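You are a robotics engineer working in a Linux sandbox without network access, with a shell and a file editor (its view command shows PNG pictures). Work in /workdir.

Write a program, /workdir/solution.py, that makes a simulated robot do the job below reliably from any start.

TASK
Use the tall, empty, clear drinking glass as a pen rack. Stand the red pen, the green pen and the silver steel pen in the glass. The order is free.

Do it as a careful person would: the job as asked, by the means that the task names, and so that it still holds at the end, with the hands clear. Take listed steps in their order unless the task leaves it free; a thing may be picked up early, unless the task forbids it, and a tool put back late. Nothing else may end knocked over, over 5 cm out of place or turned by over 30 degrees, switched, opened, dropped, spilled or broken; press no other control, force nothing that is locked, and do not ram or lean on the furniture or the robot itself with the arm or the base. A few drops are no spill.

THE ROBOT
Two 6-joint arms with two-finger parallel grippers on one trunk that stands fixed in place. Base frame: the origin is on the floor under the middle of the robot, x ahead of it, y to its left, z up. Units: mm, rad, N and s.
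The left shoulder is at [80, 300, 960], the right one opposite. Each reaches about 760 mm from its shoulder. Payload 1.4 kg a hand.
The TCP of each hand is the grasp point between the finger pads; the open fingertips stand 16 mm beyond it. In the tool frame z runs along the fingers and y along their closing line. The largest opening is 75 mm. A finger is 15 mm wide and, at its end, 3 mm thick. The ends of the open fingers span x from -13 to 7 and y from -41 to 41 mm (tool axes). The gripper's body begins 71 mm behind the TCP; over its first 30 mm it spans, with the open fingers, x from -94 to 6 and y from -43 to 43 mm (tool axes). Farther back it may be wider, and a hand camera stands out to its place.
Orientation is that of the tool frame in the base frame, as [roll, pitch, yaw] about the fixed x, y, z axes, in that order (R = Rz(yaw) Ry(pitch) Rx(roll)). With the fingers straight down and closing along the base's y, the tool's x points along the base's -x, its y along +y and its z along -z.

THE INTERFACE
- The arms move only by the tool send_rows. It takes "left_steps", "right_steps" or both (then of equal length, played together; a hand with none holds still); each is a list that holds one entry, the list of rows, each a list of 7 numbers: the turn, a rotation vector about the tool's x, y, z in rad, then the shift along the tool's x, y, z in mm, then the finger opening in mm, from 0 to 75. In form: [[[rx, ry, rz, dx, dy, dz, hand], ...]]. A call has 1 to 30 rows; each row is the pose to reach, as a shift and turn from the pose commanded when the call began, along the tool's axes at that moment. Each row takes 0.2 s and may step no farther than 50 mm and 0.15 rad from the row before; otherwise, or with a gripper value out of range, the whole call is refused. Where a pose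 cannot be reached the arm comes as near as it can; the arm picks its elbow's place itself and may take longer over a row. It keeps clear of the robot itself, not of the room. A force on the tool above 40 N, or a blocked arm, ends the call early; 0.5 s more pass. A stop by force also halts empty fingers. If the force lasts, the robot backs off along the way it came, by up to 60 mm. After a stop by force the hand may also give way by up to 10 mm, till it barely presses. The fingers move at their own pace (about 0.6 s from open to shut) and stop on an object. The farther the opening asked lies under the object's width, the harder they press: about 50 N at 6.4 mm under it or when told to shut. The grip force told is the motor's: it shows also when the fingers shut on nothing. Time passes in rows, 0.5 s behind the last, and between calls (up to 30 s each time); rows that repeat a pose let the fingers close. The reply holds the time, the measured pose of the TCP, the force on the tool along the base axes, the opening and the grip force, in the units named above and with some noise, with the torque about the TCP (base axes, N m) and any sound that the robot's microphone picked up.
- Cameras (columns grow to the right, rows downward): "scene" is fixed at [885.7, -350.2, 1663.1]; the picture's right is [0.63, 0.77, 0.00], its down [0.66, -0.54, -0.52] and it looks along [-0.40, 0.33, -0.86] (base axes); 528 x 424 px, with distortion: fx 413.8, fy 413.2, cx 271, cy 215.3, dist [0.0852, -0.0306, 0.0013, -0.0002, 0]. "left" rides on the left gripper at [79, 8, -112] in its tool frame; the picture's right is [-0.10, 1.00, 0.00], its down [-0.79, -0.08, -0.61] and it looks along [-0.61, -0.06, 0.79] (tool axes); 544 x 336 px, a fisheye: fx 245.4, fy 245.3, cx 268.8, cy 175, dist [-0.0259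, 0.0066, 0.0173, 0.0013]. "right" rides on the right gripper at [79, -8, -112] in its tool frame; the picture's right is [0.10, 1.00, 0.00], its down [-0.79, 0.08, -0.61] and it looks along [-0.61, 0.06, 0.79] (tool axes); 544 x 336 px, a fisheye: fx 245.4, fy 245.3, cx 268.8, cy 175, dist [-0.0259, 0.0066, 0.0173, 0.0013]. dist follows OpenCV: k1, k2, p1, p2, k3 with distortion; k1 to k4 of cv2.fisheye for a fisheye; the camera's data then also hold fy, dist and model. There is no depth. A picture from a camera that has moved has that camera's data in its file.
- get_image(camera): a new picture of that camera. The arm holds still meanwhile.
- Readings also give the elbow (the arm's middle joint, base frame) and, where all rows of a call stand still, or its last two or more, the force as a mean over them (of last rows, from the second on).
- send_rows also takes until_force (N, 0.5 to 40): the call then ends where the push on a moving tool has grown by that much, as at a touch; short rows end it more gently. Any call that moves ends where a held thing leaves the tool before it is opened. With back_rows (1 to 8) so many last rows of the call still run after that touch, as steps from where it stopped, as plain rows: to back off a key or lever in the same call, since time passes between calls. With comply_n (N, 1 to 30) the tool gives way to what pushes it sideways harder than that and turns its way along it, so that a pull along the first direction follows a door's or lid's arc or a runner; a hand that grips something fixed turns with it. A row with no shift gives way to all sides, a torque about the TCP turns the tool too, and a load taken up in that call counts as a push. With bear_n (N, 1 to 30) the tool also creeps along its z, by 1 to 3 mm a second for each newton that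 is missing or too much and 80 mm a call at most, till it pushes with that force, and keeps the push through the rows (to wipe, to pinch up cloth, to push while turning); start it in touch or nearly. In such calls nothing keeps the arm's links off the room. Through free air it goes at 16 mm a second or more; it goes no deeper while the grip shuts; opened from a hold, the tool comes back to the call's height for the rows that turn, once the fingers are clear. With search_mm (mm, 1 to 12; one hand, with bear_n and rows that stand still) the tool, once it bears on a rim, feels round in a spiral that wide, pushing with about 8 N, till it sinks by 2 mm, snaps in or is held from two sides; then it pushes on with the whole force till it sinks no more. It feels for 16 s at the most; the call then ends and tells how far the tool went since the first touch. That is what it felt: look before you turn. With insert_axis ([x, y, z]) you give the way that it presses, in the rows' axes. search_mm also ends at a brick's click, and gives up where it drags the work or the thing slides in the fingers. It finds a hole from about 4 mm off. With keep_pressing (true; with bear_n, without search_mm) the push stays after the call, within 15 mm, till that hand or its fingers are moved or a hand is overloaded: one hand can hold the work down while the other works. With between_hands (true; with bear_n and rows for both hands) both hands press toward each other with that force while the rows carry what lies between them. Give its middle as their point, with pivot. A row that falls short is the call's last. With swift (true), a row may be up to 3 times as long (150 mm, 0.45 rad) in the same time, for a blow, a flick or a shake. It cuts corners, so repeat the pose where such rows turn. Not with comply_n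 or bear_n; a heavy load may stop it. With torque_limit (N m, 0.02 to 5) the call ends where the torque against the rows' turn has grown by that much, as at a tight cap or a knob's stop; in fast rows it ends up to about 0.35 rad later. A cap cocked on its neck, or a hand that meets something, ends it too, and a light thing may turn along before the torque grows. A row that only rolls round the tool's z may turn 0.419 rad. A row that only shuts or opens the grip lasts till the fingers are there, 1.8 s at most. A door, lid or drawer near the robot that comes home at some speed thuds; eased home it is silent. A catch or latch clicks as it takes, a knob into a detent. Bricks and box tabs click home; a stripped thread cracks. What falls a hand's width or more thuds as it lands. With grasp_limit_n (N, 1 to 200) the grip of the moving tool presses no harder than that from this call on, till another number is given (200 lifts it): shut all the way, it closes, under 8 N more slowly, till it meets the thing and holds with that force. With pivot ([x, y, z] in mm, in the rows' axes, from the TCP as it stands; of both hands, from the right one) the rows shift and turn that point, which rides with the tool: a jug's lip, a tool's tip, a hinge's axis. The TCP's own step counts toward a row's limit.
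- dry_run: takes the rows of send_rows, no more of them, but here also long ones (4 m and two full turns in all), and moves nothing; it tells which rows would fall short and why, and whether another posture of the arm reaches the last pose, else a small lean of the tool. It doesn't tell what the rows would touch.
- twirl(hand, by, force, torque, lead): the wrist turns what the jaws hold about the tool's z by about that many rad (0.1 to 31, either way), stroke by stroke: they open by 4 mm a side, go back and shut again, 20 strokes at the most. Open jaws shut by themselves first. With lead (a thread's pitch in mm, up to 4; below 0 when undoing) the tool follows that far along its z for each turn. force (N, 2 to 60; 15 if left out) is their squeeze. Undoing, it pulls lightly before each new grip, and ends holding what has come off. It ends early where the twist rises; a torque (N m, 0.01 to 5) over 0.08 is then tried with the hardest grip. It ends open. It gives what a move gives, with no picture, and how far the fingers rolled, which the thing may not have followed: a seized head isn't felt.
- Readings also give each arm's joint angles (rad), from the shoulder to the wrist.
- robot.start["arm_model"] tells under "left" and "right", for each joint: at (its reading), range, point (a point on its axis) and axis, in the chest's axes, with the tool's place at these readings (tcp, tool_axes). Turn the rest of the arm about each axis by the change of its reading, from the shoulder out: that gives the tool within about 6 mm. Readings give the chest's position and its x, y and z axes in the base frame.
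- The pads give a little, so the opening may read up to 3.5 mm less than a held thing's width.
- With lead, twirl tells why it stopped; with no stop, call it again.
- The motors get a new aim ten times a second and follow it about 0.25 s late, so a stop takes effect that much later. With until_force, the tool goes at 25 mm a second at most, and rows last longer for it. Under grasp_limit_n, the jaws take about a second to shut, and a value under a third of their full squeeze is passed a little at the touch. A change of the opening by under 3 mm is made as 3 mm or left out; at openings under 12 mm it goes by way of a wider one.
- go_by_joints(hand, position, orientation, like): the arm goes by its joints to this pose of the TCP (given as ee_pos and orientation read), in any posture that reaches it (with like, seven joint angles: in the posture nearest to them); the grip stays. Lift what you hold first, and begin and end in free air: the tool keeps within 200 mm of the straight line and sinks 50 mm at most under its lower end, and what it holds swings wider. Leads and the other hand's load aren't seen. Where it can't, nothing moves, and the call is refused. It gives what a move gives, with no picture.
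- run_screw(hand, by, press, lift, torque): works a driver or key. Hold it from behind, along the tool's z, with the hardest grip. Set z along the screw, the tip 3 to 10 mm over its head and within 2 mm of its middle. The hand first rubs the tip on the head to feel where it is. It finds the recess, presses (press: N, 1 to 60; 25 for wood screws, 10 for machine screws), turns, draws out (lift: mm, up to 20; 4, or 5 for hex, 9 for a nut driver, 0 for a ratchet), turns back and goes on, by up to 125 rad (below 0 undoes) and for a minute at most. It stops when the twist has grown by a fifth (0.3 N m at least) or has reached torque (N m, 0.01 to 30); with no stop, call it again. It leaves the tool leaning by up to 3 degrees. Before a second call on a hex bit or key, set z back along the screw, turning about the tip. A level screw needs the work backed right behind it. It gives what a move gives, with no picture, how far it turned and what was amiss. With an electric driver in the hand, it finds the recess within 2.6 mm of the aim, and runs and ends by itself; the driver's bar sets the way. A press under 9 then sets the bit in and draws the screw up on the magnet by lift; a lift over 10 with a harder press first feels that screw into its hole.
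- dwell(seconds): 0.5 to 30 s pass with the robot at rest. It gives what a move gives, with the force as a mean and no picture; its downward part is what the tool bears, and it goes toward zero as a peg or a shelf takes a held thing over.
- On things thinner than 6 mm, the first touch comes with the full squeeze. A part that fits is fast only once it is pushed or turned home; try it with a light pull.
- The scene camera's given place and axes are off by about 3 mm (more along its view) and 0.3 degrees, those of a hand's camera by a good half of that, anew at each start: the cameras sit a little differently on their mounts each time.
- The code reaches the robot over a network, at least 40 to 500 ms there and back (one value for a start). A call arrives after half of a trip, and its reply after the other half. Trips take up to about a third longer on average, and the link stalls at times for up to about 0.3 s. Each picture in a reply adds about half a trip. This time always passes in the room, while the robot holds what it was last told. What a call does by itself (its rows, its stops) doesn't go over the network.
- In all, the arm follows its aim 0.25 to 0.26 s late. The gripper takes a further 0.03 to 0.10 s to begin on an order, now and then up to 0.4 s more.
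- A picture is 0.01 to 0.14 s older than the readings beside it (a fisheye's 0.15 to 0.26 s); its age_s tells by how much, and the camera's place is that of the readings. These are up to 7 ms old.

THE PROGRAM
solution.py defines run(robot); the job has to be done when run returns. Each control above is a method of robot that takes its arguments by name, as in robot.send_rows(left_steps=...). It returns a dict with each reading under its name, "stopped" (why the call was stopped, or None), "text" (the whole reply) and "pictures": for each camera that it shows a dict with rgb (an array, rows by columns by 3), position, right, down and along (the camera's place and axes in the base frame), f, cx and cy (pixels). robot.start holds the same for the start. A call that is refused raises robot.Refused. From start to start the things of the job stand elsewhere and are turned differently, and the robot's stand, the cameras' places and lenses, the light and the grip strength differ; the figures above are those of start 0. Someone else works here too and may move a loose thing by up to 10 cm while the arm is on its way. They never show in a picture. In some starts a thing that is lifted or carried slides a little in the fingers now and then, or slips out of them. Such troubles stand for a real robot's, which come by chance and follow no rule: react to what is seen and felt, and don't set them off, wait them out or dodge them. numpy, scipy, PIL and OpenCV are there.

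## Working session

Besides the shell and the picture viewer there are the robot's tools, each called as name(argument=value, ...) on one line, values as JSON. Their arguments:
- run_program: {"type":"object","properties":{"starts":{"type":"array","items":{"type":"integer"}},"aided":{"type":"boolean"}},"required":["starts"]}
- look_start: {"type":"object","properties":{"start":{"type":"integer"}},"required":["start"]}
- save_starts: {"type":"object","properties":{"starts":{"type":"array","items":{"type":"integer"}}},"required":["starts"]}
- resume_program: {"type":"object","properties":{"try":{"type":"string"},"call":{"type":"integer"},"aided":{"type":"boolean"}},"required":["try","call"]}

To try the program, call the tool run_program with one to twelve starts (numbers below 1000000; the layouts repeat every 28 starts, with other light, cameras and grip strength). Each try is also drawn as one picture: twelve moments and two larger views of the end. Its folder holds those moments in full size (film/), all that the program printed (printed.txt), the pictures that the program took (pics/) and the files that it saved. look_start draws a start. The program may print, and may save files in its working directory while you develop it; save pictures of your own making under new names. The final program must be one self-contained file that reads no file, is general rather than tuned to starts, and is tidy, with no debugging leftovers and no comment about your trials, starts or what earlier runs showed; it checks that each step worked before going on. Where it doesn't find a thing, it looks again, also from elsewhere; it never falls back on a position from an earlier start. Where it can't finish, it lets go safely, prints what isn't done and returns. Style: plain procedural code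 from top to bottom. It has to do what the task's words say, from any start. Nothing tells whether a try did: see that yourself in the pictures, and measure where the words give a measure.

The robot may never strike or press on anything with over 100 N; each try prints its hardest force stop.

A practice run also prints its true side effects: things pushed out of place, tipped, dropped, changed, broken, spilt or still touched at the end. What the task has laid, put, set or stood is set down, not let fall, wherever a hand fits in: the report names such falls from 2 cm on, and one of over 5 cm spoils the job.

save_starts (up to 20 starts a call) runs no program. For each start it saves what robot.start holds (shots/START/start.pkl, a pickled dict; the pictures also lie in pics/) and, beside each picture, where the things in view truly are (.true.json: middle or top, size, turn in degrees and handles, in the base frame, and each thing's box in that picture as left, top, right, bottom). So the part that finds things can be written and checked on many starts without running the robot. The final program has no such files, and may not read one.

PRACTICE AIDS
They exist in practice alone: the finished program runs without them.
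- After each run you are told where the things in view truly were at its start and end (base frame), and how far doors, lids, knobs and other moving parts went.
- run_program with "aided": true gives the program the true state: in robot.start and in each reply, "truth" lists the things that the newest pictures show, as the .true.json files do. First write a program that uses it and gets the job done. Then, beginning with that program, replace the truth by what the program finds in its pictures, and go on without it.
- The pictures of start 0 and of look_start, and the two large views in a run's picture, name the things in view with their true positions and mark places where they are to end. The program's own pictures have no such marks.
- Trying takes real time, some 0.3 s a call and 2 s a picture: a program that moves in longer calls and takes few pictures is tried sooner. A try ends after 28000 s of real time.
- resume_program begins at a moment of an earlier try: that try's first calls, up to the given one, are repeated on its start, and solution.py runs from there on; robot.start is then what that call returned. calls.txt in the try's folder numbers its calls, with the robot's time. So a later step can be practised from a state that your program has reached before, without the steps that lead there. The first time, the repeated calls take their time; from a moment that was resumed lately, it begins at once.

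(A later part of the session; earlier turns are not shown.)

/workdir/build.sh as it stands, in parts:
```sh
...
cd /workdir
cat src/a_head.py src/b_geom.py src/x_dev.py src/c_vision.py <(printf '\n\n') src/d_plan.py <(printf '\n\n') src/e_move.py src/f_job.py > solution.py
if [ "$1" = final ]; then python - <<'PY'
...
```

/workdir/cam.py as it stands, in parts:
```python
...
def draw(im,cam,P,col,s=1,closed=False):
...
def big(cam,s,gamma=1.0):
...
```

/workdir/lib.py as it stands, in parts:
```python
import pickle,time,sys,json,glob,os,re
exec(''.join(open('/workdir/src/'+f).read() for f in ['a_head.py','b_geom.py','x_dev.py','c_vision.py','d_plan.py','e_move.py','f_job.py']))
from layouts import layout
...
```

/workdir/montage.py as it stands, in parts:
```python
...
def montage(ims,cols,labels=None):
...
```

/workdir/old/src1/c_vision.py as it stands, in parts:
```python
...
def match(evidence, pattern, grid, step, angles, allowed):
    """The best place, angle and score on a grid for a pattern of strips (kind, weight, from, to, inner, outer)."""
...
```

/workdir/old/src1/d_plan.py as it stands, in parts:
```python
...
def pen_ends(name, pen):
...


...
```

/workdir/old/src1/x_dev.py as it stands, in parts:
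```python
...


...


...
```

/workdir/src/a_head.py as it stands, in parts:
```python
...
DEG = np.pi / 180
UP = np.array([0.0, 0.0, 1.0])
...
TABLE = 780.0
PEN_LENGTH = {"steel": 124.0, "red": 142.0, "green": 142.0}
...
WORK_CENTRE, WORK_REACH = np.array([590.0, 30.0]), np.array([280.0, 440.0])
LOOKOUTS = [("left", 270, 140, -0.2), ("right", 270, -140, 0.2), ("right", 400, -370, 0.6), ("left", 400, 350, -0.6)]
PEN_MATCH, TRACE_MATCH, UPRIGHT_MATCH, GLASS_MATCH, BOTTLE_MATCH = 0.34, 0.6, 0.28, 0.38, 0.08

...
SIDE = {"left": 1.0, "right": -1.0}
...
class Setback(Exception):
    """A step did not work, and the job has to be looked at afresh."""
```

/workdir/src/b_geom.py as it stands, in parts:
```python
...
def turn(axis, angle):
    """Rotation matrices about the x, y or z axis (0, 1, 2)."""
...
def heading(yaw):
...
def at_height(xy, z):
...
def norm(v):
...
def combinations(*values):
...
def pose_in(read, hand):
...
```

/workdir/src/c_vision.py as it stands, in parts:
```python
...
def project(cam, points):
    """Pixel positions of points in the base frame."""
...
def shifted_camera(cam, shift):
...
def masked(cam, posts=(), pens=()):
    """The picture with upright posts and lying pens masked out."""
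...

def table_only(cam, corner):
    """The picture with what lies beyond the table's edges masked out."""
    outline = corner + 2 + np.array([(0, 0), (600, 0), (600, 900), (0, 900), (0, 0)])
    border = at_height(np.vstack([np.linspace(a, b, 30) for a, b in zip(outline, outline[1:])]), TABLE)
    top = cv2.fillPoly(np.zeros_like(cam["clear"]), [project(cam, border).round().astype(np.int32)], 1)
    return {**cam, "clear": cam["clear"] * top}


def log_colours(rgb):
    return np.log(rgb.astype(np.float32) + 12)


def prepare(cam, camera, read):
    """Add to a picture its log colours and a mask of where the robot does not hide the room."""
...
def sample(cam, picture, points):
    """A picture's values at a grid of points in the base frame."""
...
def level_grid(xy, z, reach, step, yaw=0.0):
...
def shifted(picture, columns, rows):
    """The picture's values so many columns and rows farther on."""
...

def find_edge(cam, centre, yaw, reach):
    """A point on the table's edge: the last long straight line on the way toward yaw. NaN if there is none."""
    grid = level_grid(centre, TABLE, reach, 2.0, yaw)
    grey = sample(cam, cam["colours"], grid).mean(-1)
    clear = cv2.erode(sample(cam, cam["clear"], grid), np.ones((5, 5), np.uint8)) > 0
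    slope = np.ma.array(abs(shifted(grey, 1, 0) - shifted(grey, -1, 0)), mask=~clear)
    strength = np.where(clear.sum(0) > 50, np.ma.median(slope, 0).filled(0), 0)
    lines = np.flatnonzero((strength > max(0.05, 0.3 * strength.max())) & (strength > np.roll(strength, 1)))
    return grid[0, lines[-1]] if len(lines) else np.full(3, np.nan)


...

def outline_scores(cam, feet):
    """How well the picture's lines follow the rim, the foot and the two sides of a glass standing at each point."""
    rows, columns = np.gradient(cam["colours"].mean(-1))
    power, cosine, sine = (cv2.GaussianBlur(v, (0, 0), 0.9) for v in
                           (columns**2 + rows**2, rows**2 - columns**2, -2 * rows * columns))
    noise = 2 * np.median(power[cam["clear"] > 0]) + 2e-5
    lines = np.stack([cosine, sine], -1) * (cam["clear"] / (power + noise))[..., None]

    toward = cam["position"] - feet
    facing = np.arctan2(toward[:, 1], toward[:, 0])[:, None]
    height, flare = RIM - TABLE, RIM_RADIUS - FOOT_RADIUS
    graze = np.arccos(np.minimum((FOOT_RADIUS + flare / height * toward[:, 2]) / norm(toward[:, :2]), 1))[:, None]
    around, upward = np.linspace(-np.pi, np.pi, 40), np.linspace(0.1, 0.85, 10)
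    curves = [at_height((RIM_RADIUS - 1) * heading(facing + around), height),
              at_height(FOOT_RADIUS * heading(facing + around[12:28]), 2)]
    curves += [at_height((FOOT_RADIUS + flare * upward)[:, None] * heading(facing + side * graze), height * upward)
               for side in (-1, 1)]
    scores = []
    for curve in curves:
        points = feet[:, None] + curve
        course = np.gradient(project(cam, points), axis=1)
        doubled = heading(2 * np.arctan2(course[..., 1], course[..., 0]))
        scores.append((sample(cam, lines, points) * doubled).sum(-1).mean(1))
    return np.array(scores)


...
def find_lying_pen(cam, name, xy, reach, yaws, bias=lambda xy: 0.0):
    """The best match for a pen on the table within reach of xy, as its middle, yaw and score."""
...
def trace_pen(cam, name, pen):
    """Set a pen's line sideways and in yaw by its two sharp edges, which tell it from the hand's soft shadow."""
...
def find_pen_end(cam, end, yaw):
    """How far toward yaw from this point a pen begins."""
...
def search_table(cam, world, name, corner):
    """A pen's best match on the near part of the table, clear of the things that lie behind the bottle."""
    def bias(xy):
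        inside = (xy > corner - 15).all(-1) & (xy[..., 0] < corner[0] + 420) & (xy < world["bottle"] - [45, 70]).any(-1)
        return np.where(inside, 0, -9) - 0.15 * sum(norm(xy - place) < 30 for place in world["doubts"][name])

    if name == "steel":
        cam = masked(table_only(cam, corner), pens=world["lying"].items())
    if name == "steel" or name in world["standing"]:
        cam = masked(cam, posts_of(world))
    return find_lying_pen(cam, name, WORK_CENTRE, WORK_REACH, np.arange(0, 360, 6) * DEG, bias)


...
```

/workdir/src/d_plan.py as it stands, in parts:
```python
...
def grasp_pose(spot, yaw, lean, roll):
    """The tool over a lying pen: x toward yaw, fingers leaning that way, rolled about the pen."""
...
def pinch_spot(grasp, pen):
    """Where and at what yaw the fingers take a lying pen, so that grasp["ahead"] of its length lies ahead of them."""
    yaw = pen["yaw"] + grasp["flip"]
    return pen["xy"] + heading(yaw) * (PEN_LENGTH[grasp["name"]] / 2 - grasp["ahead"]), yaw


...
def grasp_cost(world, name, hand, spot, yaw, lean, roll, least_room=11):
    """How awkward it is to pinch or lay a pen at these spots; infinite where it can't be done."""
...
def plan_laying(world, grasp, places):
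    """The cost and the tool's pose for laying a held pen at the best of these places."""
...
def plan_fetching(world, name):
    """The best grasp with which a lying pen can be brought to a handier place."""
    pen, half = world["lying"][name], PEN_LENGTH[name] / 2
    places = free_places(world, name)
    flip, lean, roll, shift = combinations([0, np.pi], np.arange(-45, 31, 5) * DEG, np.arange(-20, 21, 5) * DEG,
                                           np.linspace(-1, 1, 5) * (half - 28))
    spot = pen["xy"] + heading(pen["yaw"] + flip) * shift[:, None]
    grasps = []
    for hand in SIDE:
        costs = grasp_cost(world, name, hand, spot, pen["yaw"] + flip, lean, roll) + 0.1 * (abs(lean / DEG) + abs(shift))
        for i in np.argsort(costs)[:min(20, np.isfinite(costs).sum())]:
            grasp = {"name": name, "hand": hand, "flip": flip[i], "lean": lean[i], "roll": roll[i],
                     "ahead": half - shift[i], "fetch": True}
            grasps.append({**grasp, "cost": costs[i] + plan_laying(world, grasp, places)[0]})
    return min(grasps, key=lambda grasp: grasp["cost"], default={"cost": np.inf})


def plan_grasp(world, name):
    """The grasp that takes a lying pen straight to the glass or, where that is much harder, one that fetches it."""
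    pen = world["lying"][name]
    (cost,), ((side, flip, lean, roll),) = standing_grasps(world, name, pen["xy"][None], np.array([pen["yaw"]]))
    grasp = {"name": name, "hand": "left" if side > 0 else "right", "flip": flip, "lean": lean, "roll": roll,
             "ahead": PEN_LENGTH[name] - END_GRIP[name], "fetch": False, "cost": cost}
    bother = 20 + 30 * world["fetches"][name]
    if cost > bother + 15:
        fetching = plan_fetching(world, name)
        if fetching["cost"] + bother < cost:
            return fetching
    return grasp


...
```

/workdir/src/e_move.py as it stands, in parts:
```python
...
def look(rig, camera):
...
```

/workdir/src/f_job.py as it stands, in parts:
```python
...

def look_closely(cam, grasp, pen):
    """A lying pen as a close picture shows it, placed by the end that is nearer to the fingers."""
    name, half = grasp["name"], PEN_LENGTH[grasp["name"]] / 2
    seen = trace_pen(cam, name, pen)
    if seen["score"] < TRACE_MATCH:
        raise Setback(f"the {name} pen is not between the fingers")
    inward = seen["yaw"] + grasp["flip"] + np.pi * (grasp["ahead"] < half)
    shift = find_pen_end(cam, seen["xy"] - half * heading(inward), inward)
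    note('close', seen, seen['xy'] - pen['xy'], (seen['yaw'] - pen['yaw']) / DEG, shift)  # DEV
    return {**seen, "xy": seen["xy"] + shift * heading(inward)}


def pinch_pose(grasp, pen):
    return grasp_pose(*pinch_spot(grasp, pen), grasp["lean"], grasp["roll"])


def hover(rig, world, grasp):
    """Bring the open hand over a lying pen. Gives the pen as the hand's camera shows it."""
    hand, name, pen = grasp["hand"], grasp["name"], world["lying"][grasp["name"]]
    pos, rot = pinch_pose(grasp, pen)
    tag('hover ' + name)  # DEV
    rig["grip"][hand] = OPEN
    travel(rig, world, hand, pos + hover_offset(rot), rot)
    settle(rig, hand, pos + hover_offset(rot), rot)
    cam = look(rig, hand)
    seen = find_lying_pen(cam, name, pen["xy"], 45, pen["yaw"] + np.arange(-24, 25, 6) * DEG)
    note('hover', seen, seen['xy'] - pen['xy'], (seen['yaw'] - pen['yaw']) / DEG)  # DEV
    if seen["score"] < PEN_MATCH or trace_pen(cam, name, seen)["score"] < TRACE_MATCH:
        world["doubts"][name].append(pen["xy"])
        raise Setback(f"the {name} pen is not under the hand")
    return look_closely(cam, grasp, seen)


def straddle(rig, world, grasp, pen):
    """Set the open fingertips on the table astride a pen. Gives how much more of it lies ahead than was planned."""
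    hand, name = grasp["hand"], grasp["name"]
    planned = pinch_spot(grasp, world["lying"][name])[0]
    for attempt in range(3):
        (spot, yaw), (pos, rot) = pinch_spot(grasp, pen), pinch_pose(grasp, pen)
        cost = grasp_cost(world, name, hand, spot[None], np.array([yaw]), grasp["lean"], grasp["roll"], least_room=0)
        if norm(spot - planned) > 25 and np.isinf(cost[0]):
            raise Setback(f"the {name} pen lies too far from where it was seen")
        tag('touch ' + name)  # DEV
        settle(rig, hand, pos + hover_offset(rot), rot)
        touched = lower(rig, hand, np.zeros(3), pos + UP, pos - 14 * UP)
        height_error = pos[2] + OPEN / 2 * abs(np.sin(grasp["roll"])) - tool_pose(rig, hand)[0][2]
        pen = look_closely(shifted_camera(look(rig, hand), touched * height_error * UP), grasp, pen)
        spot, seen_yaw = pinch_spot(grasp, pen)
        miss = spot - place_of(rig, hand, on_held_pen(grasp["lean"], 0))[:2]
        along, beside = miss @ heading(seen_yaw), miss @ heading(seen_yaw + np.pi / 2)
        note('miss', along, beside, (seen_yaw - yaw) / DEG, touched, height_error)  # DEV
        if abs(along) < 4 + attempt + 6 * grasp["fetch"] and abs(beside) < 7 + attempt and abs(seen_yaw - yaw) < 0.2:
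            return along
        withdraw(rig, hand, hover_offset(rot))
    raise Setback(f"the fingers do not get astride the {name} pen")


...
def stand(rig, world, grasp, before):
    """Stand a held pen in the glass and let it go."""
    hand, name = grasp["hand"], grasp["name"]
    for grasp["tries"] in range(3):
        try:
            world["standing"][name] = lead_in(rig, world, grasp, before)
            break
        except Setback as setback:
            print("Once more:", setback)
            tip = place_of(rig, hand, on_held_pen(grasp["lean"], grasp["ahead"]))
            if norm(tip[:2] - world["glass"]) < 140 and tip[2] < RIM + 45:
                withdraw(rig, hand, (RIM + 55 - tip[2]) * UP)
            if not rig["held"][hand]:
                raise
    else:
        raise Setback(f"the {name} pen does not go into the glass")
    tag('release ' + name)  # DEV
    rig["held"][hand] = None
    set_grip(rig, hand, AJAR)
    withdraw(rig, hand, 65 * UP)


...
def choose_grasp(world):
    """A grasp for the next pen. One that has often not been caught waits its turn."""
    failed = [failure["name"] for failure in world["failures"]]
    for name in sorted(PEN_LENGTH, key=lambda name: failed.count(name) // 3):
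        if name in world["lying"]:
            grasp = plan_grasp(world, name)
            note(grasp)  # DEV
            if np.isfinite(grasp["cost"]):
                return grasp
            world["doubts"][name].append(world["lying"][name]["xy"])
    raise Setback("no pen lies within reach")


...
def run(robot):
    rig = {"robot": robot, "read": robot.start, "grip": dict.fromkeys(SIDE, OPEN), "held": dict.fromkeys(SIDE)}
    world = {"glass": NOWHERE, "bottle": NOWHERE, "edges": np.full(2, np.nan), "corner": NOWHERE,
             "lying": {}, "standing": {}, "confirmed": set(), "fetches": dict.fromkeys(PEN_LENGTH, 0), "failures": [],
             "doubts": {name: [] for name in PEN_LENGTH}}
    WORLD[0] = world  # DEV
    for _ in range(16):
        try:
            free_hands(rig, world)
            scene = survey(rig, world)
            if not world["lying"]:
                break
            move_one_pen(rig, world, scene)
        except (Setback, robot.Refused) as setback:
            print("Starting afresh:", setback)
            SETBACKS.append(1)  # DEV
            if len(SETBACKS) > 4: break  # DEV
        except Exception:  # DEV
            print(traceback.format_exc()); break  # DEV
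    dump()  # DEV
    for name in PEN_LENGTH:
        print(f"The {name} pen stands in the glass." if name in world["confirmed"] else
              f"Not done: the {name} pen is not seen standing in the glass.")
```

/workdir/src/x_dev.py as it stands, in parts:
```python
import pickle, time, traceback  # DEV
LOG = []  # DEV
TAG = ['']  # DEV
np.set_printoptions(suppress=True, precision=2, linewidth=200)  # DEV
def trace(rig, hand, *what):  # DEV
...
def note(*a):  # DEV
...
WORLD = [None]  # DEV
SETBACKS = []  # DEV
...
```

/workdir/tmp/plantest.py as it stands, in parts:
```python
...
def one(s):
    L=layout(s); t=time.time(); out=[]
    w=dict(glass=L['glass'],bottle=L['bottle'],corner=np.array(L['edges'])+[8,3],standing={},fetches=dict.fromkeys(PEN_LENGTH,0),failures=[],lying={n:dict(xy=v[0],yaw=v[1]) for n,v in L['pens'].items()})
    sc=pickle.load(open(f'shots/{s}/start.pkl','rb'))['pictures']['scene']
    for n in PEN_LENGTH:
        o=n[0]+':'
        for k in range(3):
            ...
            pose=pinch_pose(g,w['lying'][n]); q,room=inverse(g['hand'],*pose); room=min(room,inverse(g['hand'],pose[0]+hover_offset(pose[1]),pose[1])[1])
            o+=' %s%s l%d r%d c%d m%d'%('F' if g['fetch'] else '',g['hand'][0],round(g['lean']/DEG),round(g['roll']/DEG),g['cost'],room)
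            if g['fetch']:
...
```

```bash
cd /workdir && export OMP_NUM_THREADS=1 && cat > ed.py <<'EOF'
def sub(f,a,b):
    s=open('/workdir/src/'+f).read(); assert s.count(a)==1,(f,a,s.count(a)); open('/workdir/src/'+f,'w').write(s.replace(a,b))
def between(f,a,b,new):
    s=open('/workdir/src/'+f).read(); i=s.index(a); j=s.index(b,i) if b else len(s); open('/workdir/src/'+f,'w').write(s[:i]+new+s[j:])
EOF
python - <<'EOF'
from ed import *
between('c_vision.py','def table_only','def log_colours','''def inside_edge(cam, xy, yaw):
    """The picture with what lies beyond a table's edge through xy masked out; yaw points onto the table."""
    outline = np.array([(2, -900, 0), (2, 900, 0), (900, 900, 0), (900, -900, 0), (2, -900, 0)]) @ turn(2, yaw).T
    border = at_height(xy, TABLE) + np.vstack([np.linspace(a, b, 90) for a, b in zip(outline, outline[1:])])
    top = cv2.fillPoly(np.zeros_like(cam["clear"]), [project(cam, border).round().astype(np.int32)], 1)
    return {**cam, "clear": cam["clear"] * top}


''')
between('c_vision.py','def find_edge','def outline_scores','''def find_edge(cam, centre, yaw, reach, step=2.0):
    """A point on the table's edge, the last long straight line on the way toward yaw, and that line's strength."""
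    grid = level_grid(centre, TABLE, reach, step, yaw)
    grey = sample(cam, cam["colours"], grid).mean(-1)
    clear = cv2.erode(sample(cam, cam["clear"], grid), np.ones((5, 5), np.uint8)) > 0
    slope = np.sort(np.where(clear, abs(shifted(grey, 1, 0) - shifted(grey, -1, 0)), np.inf), 0)
    length = clear.sum(0)
    strength = np.where(length * step > 100, slope[length // 3, np.arange(len(length))], 0)
    lines = np.flatnonzero((strength > max(0.04, 0.3 * strength.max())) & (strength > np.roll(strength, 1)))
    return (grid[:, lines[-1], :2].mean(0), strength.max()) if len(lines) else (np.full(2, np.nan), 0.0)


def find_corner(cam):
    """The x of the table's near edge and the y of its right edge, each NaN if it is not seen."""
    near, _ = find_edge(cam, WORK_CENTRE + [-160, 60], 0.0, (130, 270))
    right, _ = find_edge(cam, WORK_CENTRE + [50, -300], np.pi / 2, (150, 190))
    return np.array([near[0], right[1]])


def table_only(cam, corner):
    """A close picture with the table's edges masked out where it shows them, as they can pass for a pen."""
    for axis in (0, 1):
        centre = np.where(np.arange(2) == axis, corner, cam["position"][:2])
        edges = [(*find_edge(cam, centre, yaw, (45, 260), 1.5), yaw) for yaw in (90 * axis + np.arange(-10, 10.1, 0.5)) * DEG]
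        xy, strength, yaw = max(edges, key=lambda edge: edge[1])
        note('edge', axis, (xy - centre)[axis], strength, yaw / DEG)  # DEV
        if strength > 0:
            cam = inside_edge(cam, xy, yaw)
    return cam


''')
sub('c_vision.py','''        cam = masked(table_only(cam, corner), pens=world["lying"].items())''','''        cam = masked(inside_edge(inside_edge(cam, corner, 0.0), corner, np.pi / 2), pens=world["lying"].items())''')
sub('c_vision.py','norm(xy - place) < 30 for place','norm(xy - place) < 70 for place')
sub('f_job.py','''            world["doubts"][name].append(world["lying"][name]["xy"])
    raise''','''    raise''')
between('f_job.py','def look_closely','def pinch_pose','''def look_closely(cam, grasp, pen):
    """A lying pen as a close picture shows it, placed by the end that is nearer to the fingers."""
    name, half = grasp["name"], PEN_LENGTH[grasp["name"]] / 2
    seen = trace_pen(cam, name, pen)
    inward = seen["yaw"] + grasp["flip"] + np.pi * (grasp["ahead"] < half)
    shift = find_pen_end(cam, seen["xy"] - half * heading(inward), inward)
    seen = trace_pen(cam, name, {**seen, "xy": seen["xy"] + shift * heading(inward)})
    note('close', seen, seen['xy'] - pen['xy'], (seen['yaw'] - pen['yaw']) / DEG, shift)  # DEV
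    if seen["score"] < TRACE_MATCH:
        raise Setback(f"the {name} pen is not seen between the fingers")
    return seen


''')
between('f_job.py','''    cam = look(rig, hand)
    seen = find_lying_pen''','def straddle','''    cam = table_only(look(rig, hand), world["corner"])
    seen = find_lying_pen(cam, name, pen["xy"], 45, pen["yaw"] + np.arange(-15, 16, 5) * DEG)
    note('hover', seen, seen['xy'] - pen['xy'], (seen['yaw'] - pen['yaw']) / DEG)  # DEV
    if seen["score"] < PEN_MATCH or norm(seen["xy"] - pen["xy"]) > 45:
        world["doubts"][name].append(pen["xy"])
        raise Setback(f"the {name} pen is not under the hand")
    return look_closely(cam, grasp, seen)


''')
sub('f_job.py','''        pen = look_closely(shifted_camera(look(rig, hand), touched * height_error * UP), grasp, pen)
''','''        cam = shifted_camera(look(rig, hand), touched * height_error * UP)
        pen = look_closely(table_only(cam, world["corner"]), grasp, pen)
''')
sub('a_head.py','0.34, 0.6, 0.28','0.34, 0.72, 0.28')
# skew
sub('d_plan.py','''    return pen["xy"] + heading(yaw) * (PEN_LENGTH[grasp["name"]] / 2 - grasp["ahead"]), yaw
''','''    return pen["xy"] + heading(yaw) * (PEN_LENGTH[grasp["name"]] / 2 - grasp["ahead"]), yaw + grasp["skew"]
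''')
between('d_plan.py','''    flip, lean, roll, shift = combinations([0, np.pi], np.arange(-45''','''    return min(grasps''','''    flip, skew, lean, roll, shift = combinations(
        [0, np.pi], np.arange(-24, 25, 8) * DEG, np.arange(-45, 31, 5) * DEG, np.arange(-20, 21, 5) * DEG,
        np.linspace(-1, 1, 5) * (half - 28))
    spot = pen["xy"] + heading(pen["yaw"] + flip) * shift[:, None]
    grasps = []
    for hand in SIDE:
        costs = grasp_cost(world, name, hand, spot, pen["yaw"] + flip + skew, lean, roll)
        costs += 0.1 * (abs(lean / DEG) + abs(shift)) + 0.05 * (skew / DEG)**2
        for i in np.argsort(costs)[:min(20, np.isfinite(costs).sum())]:
            grasp = {"name": name, "hand": hand, "flip": flip[i], "skew": skew[i], "lean": lean[i], "roll": roll[i],
                     "ahead": half - shift[i], "fetch": True}
            grasps.append({**grasp, "cost": costs[i] + plan_laying(world, grasp, places)[0]})
''')
sub('d_plan.py','"flip": flip, "lean": lean, "roll": roll,','"flip": flip, "skew": 0.0, "lean": lean, "roll": roll,')
s=open('src/x_dev.py').read()
s=s.replace("print(","out(").replace("LOG = []  # DEV","LOG = []  # DEV\nOUT = [None]  # DEV\ndef out(*a): print(*a, file=OUT[0], flush=True)  # DEV")
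open('src/x_dev.py','w').write(s)
sub('f_job.py','''    WORLD[0] = world  # DEV
''','''    WORLD[0] = world; OUT[0] = open('dev.txt', 'w')  # DEV
''')
sub('f_job.py','''            SETBACKS.append(1)  # DEV
''','''            SETBACKS.append(1); out("Starting afresh:", setback)  # DEV
''')
sub('f_job.py','''            print("Once more:", setback)
''','''            print("Once more:", setback)
            out("Once more:", setback)  # DEV
''')
EOF
sed -i "s/o+=' %s%s l%d r%d c%d m%d'%('F' if g\['fetch'\] else '',g\['hand'\]\[0\],/o+=' %s%s k%d l%d r%d c%d m%d'%('F' if g['fetch'] else '',g['hand'][0],round(g['skew']\/DEG),/" tmp/plantest.py; python tmp/plantest.py | grep -E 'k-?[1-9]'
cat > tmp/traceview.py <<'EOF'
import sys; sys.path.insert(0,'.')
from lib import *
import lib; lib.note=lambda *a:None
from multiprocessing import Pool
def one(a):
    ims=[];lab=[]
    run,idx=a.split(':'); r=run.split('_'); L=pickle.load(open(f'runs/{int(r[0]):03d}_start{r[1]}/log.pkl','rb'))
    ids=[i for i,e in enumerate(L) if re.match('hover|touch',e['tag']) and e['camera']!='scene'][:int(idx[1:])] if idx[0]=='n' else map(int,idx.split(','))
    for i in ids:
        e=L[i]; cam=prepare(e['cam'],e['camera'],e['read']); name=e['tag'].split()[1]; pen=e['world']['lying'][name]
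        pos,rot=pose_in(e['read'],e['camera']); lean=np.arcsin(rot[2,0])
        if e['tag'].startswith('touch'): cam=shifted_camera(cam,(grasp_pose(pos[:2],0,lean,0)[0][2]-pos[2])*UP)
        t=time.time(); cam=table_only(cam,e['world']['corner']); t=time.time()-t
        seen=find_lying_pen(cam,name,pen['xy'],45,pen['yaw']+np.arange(-15,16,5)*DEG)
        flip=0 if heading(seen['yaw'])@rot[:2,0]>0 else np.pi
        ahead=PEN_LENGTH[name]/2+(pen['xy']-pos[:2])@heading(pen['yaw']+flip)
        lib.TRACE_MATCH=-1
        tr=look_closely(cam,dict(name=name,flip=flip,ahead=ahead+5),seen)
        im=big(cam,1,0.8); im[cam['clear']==0,0]=140
        a,b=pen_ends(name,tr); n=heading(tr['yaw']+np.pi/2)*9; draw(im,cam,at_height(np.vstack([np.linspace(a+n,b+n,9),np.linspace(b-n,a-n,9)]),785),(0,255,255),1,True)
        ims.append(cv2.resize(im[:260,130:410],None,fx=0.8,fy=0.8,interpolation=cv2.INTER_AREA)); lab.append(f"{r[1]}/{i}{e['tag'][0]} l{lean/DEG:.0f} {seen['score']:.2f} {tr['score']:.2f}")
    return ims,lab
with Pool(2) as p: R=p.map(one,sys.argv[1:])
cv2.imwrite('tmp/m1.png',montage(sum([r[0] for r in R],[]),8,sum([r[1] for r in R],[])))
EOF
time python tmp/traceview.py 12_66:n8 12_69:n10 12_61:n8 12_57:n6 12_68:n8 12_56:n8 12_81:n8
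```

```text
 0 s: Fr k0 l-30 r0 c23 m33 r k0 l15 r0 c20 m29 [s7 h11 m28 w560]|r: Fl k0 l-35 r0 c20 m131 r k0 l10 r0 c17 m28 [s7 h0 m18 w560]|g: Fr k-16 l-35 r10 c55 m26 r k0 l15 r0 c23 m67 [s7 h0 m23 w560]2s
 3 s: l k0 l10 r0 c3 m41 [s7 h0 m74 w350]                      |r: Fl k-8 l-35 r5 c14 m25 r k0 l10 r0 c3 m51 [s7 h0 m91 w349]|g: r k0 l20 r0 c18 m51 [s7 h0 m113 w320]                    1s
 7 s: l k0 l5 r0 c8 m37 [s7 h7 m20 w350]                       |r: l k0 l10 r0 c4 m33 [s7 h0 m28 w380]                      |g: Fr k-16 l-40 r10 c40 m25 l k0 l15 r0 c4 m57 [s7 h0 m44 w350]1s
 8 s: Fr k0 l-20 r0 c22 m36 r k0 l15 r0 c20 m27 [s7 h11 m19 w409]|r: Fl k0 l-30 r0 c24 m71 r k0 l15 r0 c21 m24 [s13 h3 m18 w440]|g: Fr k16 l-40 r-5 c49 m25 r k0 l15 r0 c23 m39 [s13 h3 m23 w409]3s
12 s: l k0 l10 r8 c15 m27 [s7 h0 m91 w440]                     |r: Fl k0 l-10 r0 c4 m43 r k0 l10 r0 c3 m31 [s7 h0 m30 w349] |g: Fr k-16 l-40 r15 c56 m25 l k0 l15 r0 c4 m57 [s7 h0 m122 w499]2s
25 s: r k0 l10 r-8 c15 m31 [s7 h0 m34 w320]                    |r: l k0 l30 r0 c24 m18 [s7 h0 m20 w379]                     |g: Fr k8 l-40 r0 c15 m31 r k0 l15 r0 c4 m56 [s7 h0 m65 w350]1s
real	0m13.584s
user	0m23.118s
sys	0m0.260s
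```

View /workdir/tmp/m1.png

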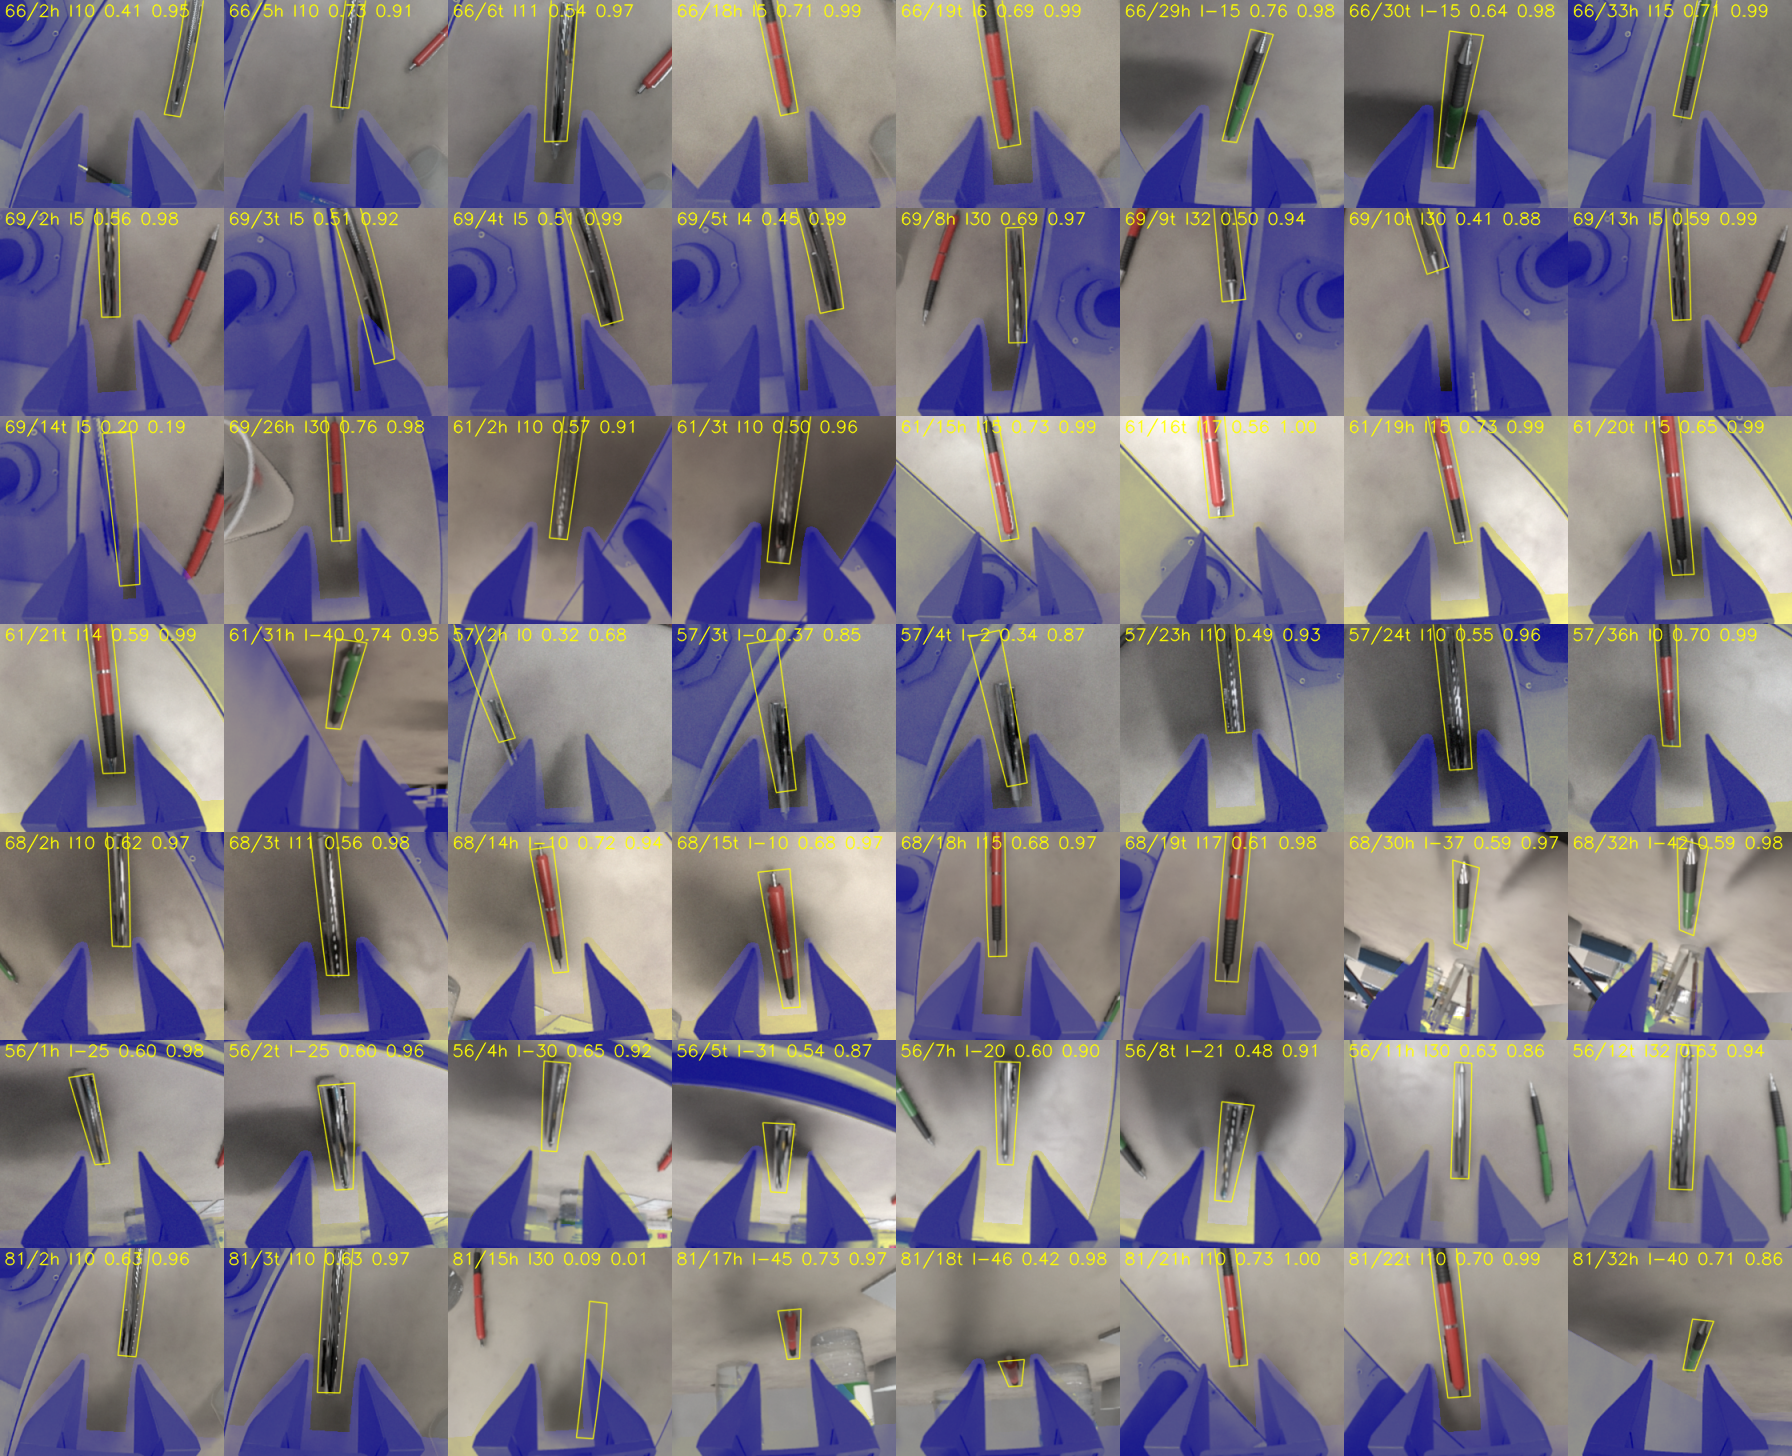

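```bash
cd /workdir && ls && wc -l src/* && cat src/a_head.py src/b_geom.py src/x_dev.py
```

```text
__pycache__
build.sh
cam.py
ed.py
exp1.py
exp_base.py
kin.py
kin_core.py
layouts.py
lib.py
montage.py
old
pics
plan0.py
runs
shots
show.py
show_truth.py
showlog.py
solution.py
src
start0
tmp
   58 src/a_head.py
  131 src/b_geom.py
  347 src/c_vision.py
  206 src/d_plan.py
  122 src/e_move.py
  390 src/f_job.py
  127 src/t_aided1.py
   38 src/t_collect.py
   35 src/t_sysid.py
   22 src/x_dev.py
 1476 total
"""Stand the red, the green and the steel pen in the drinking glass.

A pen is pinched near one end, swung upright, led into the glass under the eyes of the scene camera
and of the other hand, lowered to the glass's floor and let go. A pen that lies out of reach of that
grasp is first laid down nearer to the robot. Units are mm and rad, in the base frame unless noted.
"""
import cv2
import numpy as np
from scipy.spatial.transform import Rotation

DEG = np.pi / 180
UP = np.array([0.0, 0.0, 1.0])

# The things on the table. The short pen comes first, while the rim is still free for the fingers.
TABLE = 780.0
PEN_LENGTH = {"steel": 124.0, "red": 142.0, "green": 142.0}
PEN_RADIUS = 5.0
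RIM, RIM_RADIUS = TABLE + 115, 38.0
FLOOR, FOOT_RADIUS = TABLE + 9, 31.0
CAP, CAP_RADIUS, BOTTLE_RADIUS = TABLE + 216, 16.0, 33.0
NOWHERE = np.array([3000.0, 3000.0])

# Where to search, and the least scores that count as a find.
WORK_CENTRE, WORK_REACH = np.array([590.0, 30.0]), np.array([280.0, 440.0])
LOOKOUTS = [("left", 270, 140, -0.2), ("right", 270, -140, 0.2), ("right", 400, -370, 0.6), ("left", 400, 350, -0.6)]
PEN_MATCH, TRACE_MATCH, UPRIGHT_MATCH, GLASS_MATCH, BOTTLE_MATCH = 0.34, 0.72, 0.28, 0.38, 0.08

# The arms. Their joints are swing, shoulder, elbow, wrist pitch, wrist yaw and roll.
SIDE = {"left": 1.0, "right": -1.0}
OTHER = {"left": "right", "right": "left"}
BASE = {"left": np.array([60.0, 300.0, 960.0]), "right": np.array([60.0, -300.0, 960.0])}
SHOULDER, UPPER_ARM, FOREARM, FOREARM_BEND, WRIST_LINK = 20.0, 264.0, 252.2, 0.2402, 74.0
WRIST_TO_TCP = np.array([44.0, 0.0, 166.3])
JOINT_LOW = np.array([-1.6, -1.4, 0.24, -1.536, -1.536, -2.059])
JOINT_HIGH = np.array([1.6, 2.059, 3.0, 1.536, 1.536, 2.059])
SIDEWAYS_LIMIT = 590.0

# The hand, in tool axes: its camera, balls (x, y, z, r) that cover it, and corners of its parts.
HAND_CAMERA = np.array([79.0, 0.0, -112.0])
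HAND_BALLS = np.array(
    [(x, side * y, z, r) for side in (-1, 1) for x, y, z, r in
     [(-8, 18, -20, 14), (-32, 18, -38, 15), (-3, 30, -55, 10), (-45, 30, -58, 12),
      (-84, 30, -62, 10), (-4, 33, -88, 12), (-84, 33, -88, 12)]]
    + [(-44, 0, -120, 33), (-44, 0, -166, 36), (40, 0, -120, 10), (87, 0, -122, 24)], float)
FINGER = np.array([(7, 0, 16), (7, 3, 16), (-13, 0, 16), (6, 20, -37), (6, 25, -64), (6, 0, -64),
                   (-94, 0, -58), (-94, 25, -58)], float)
FINGER_UNDERSIDE = np.array([(7, side * y, z) for side in (-1, 1) for z in range(-60, 17, 4)
                             for y in (5, 18 - 0.3 * z)])
PALM = np.array([(x, y, z) for x in (-94, 6) for y in (-60, 0, 60) for z in (-58, -150)], float)
WIDE, OPEN, AJAR, SHUT = 75.0, 40.0, 21.0, 0.0
PINCHED = (4.0, 14.5)
END_GRIP = {"steel": 21.0, "red": 26.0, "green": 26.0}


class Setback(Exception):
    """A step did not work, and the job has to be looked at afresh."""


# ---------------------------------------------------------------- geometry

def turn(axis, angle):
    """Rotation matrices about the x, y or z axis (0, 1, 2)."""
    angle = np.asarray(angle, float)
    i, j = (axis + 1) % 3, (axis + 2) % 3
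    rot = np.zeros(angle.shape + (3, 3))
    rot[..., axis, axis] = 1
    rot[..., i, i] = rot[..., j, j] = np.cos(angle)
    rot[..., j, i] = np.sin(angle)
    rot[..., i, j] = -np.sin(angle)
    return rot


def heading(yaw):
    return np.stack([np.cos(yaw), np.sin(yaw)], -1)


def at_height(xy, z):
    xy = np.asarray(xy, float)
    return np.concatenate([xy, np.broadcast_to(z, xy.shape[:-1])[..., None]], -1)


def norm(v):
    return np.linalg.norm(v, axis=-1)


def unit(v):
    return v / (norm(v)[..., None] + 1e-9)


def combinations(*values):
    return [g.ravel() for g in np.meshgrid(*values, indexing="ij")]


def gap_to_segment(points, a, b):
    share = np.clip((points - a) @ (b - a) / ((b - a) @ (b - a)), 0, 1)
    return norm(points - a - share[..., None] * (b - a))


def circle(xy, radius, z):
    return at_height(xy + radius * heading(np.arange(0, 360, 15) * DEG), z)


def pose_in(read, hand):
    return np.array(read[hand + "_ee_pos"]), Rotation.from_euler("xyz", read[hand + "_orientation"]).as_matrix()


def forward(hand, q):
    """The tool's pose at these joint angles, and points on the links behind it."""
    swing, shoulder, elbow, pitch, yaw, roll = np.moveaxis(q, -1, 0)
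    plane = turn(2, swing)
    elbow_at = BASE[hand] + SHOULDER * plane[..., 0] + UPPER_ARM * (plane @ turn(1, shoulder))[..., 2]
    pitch_at = elbow_at + FOREARM * (plane @ turn(1, shoulder + elbow - FOREARM_BEND))[..., 2]
    link = plane @ turn(1, shoulder + elbow + pitch)
    wrist = pitch_at + WRIST_LINK * link[..., 2]
    rot = link @ turn(0, yaw) @ turn(2, roll)
    links = [wrist - 62 * link[..., 0]] + [pitch_at + s * (elbow_at - pitch_at) for s in (0, 0.3, 0.6, 1)]
    return wrist + rot @ WRIST_TO_TCP, rot, np.stack(links, -2)


def inverse(hand, pos, rot):
    """Joint angles for a tool pose, and about how many mm it lies inside the arm's reach."""
    wrist = pos - rot @ WRIST_TO_TCP - BASE[hand]
    swing = np.arctan2(wrist[..., 1], wrist[..., 0])
    local = turn(2, -swing) @ rot
    slope = np.arctan2(local[..., 0, 2], local[..., 2, 2]) % (2 * np.pi)
    yaw = -np.arcsin(np.clip(local[..., 1, 2], -1, 1))
    roll = np.arctan2(local[..., 1, 0], local[..., 1, 1])
    out = norm(wrist[..., :2]) - SHOULDER - WRIST_LINK * np.sin(slope)
    up = wrist[..., 2] - WRIST_LINK * np.cos(slope)
    span = np.hypot(out, up)
    bend = np.arccos(np.clip((span**2 - UPPER_ARM**2 - FOREARM**2) / (2 * UPPER_ARM * FOREARM), -1, 0.975))
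    shoulder = np.arctan2(out, up) - np.arctan2(FOREARM * np.sin(bend), UPPER_ARM + FOREARM * np.cos(bend))
    elbow = bend + FOREARM_BEND
    q = np.stack([swing, shoulder, elbow, slope - shoulder - elbow, yaw, roll], -1)
    joint_room = 150 * np.minimum(q - JOINT_LOW, JOINT_HIGH - q).min(-1)
    return q, np.minimum(joint_room, UPPER_ARM + FOREARM - span)


def arm_balls(hand, q, extra=np.zeros((0, 4))):
    """Centres and radii of balls that cover the arm, with extra ones given in tool axes."""
    pos, rot, links = forward(hand, q)
    balls = np.vstack([HAND_BALLS, extra])
    centres = pos[..., None, :] + balls[:, :3] @ np.swapaxes(rot, -1, -2)
    return np.concatenate([centres, links], -2), np.r_[balls[:, 3], 42, 48, 38, 38, 48]


def clearance(centres, radii, posts):
    """Least gap from the balls to the table, the room's sides and upright posts (xy, radius, top)."""
    gap = np.minimum(centres[..., 2] - TABLE, SIDEWAYS_LIMIT - abs(centres[..., 1]))
    for xy, radius, top in posts:
        beside, above = norm(centres[..., :2] - xy) - radius, centres[..., 2] - top
        outside = np.hypot(np.maximum(beside, 0), np.maximum(above, 0))
        gap = np.minimum(gap, outside + np.minimum(np.maximum(beside, above), 0))
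    return (gap - radii).min(-1)


def gap_between(centres, radii, other_centres, other_radii):
    """Least gap from each set of balls to one other set."""
    return ((norm(centres[..., None, :] - other_centres) - other_radii).min(-1) - radii).min(-1)


def posts_of(world, with_glass=True):
    """The bottle and the glass, with the pens that stick out of it, as upright posts."""
    posts = [(world["bottle"], BOTTLE_RADIUS, CAP - 40), (world["bottle"], CAP_RADIUS + 3, CAP)]
    if with_glass:
        posts.append((world["glass"], RIM_RADIUS + 5, RIM + 30) if world["standing"] else (world["glass"], RIM_RADIUS + 2, RIM))
    return posts


def pen_ends(name, pen):
    half = heading(pen["yaw"]) * PEN_LENGTH[name] / 2
    return pen["xy"] - half, pen["xy"] + half


def on_held_pen(lean, distance):
    """A point so far along a pinched pen, in tool axes. The fingertips took it leaning, in touch with the table."""
    depth = 16 - (PEN_RADIUS - 9 * abs(np.sin(lean))) / np.cos(lean)
    return np.stack(np.broadcast_arrays(distance * np.cos(lean), 0.0, depth + distance * np.sin(lean)), -1)


def held_balls(grasp):
    """Balls over the fingertips and over the pen that they hold, in tool axes."""
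    tips = np.array([(0, -15, 8, 9), (0, 15, 8, 9)], float)
    if grasp is None:
        return tips
    points = on_held_pen(grasp["lean"], grasp["ahead"] - np.linspace(0, PEN_LENGTH[grasp["name"]], 10))
    return np.vstack([tips, np.c_[points, np.full(len(points), PEN_RADIUS)]])


import pickle, time, traceback  # DEV
LOG = []  # DEV
OUT = [None]  # DEV
def out(*a): print(*a, file=OUT[0], flush=True)  # DEV
TAG = ['']  # DEV
np.set_printoptions(suppress=True, precision=2, linewidth=200)  # DEV
def trace(rig, hand, *what):  # DEV
    r = rig['read']  # DEV
    out('      ', hand[0], 't', r['clock'], *what, 'at', r[hand + '_ee_pos'], 'F', r[hand + '_force'], 'open', r[hand + '_opening'], r[hand + '_gripper_force'], r['stopped'] or '', [l for l in r['text'].split('\n') if 'sound' in l.lower()] or '')  # DEV
def keep(rig, camera, reply):  # DEV
    LOG.append({'tag': TAG[0], 'camera': camera, 'cam': reply['pictures'][camera], 'truth': reply.get('truth'), 'read': {k: v for k, v in rig['read'].items() if k not in ('pictures', 'text', 'truth')}, 'held': {h: g and dict(g) for h, g in rig['held'].items()}, 'world': pickle.loads(pickle.dumps({k: v for k, v in WORLD[0].items()}))})  # DEV
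    T = [(t['name'][:5], [int(v) for v in t['centre']], int(t['yaw']), t['tilt']) for t in reply.get('truth') or [] if t['name'].endswith('pen') or 'glass' in t['name']]  # DEV
    out('   pic', len(LOG) - 1, camera, *T)  # DEV
def tag(t):  # DEV
    TAG[0] = t  # DEV
    out('--', t)  # DEV
def note(*a):  # DEV
    out('  ', *[{k: (round(float(x), 2) if isinstance(x, (float, np.floating)) else x) for k, x in v.items()} if isinstance(v, dict) else round(float(v), 2) if isinstance(v, (float, np.floating)) else v for v in a])  # DEV
WORLD = [None]  # DEV
SETBACKS = []  # DEV
def dump():  # DEV
    pickle.dump(LOG, open('log.pkl', 'wb'))  # DEV
```

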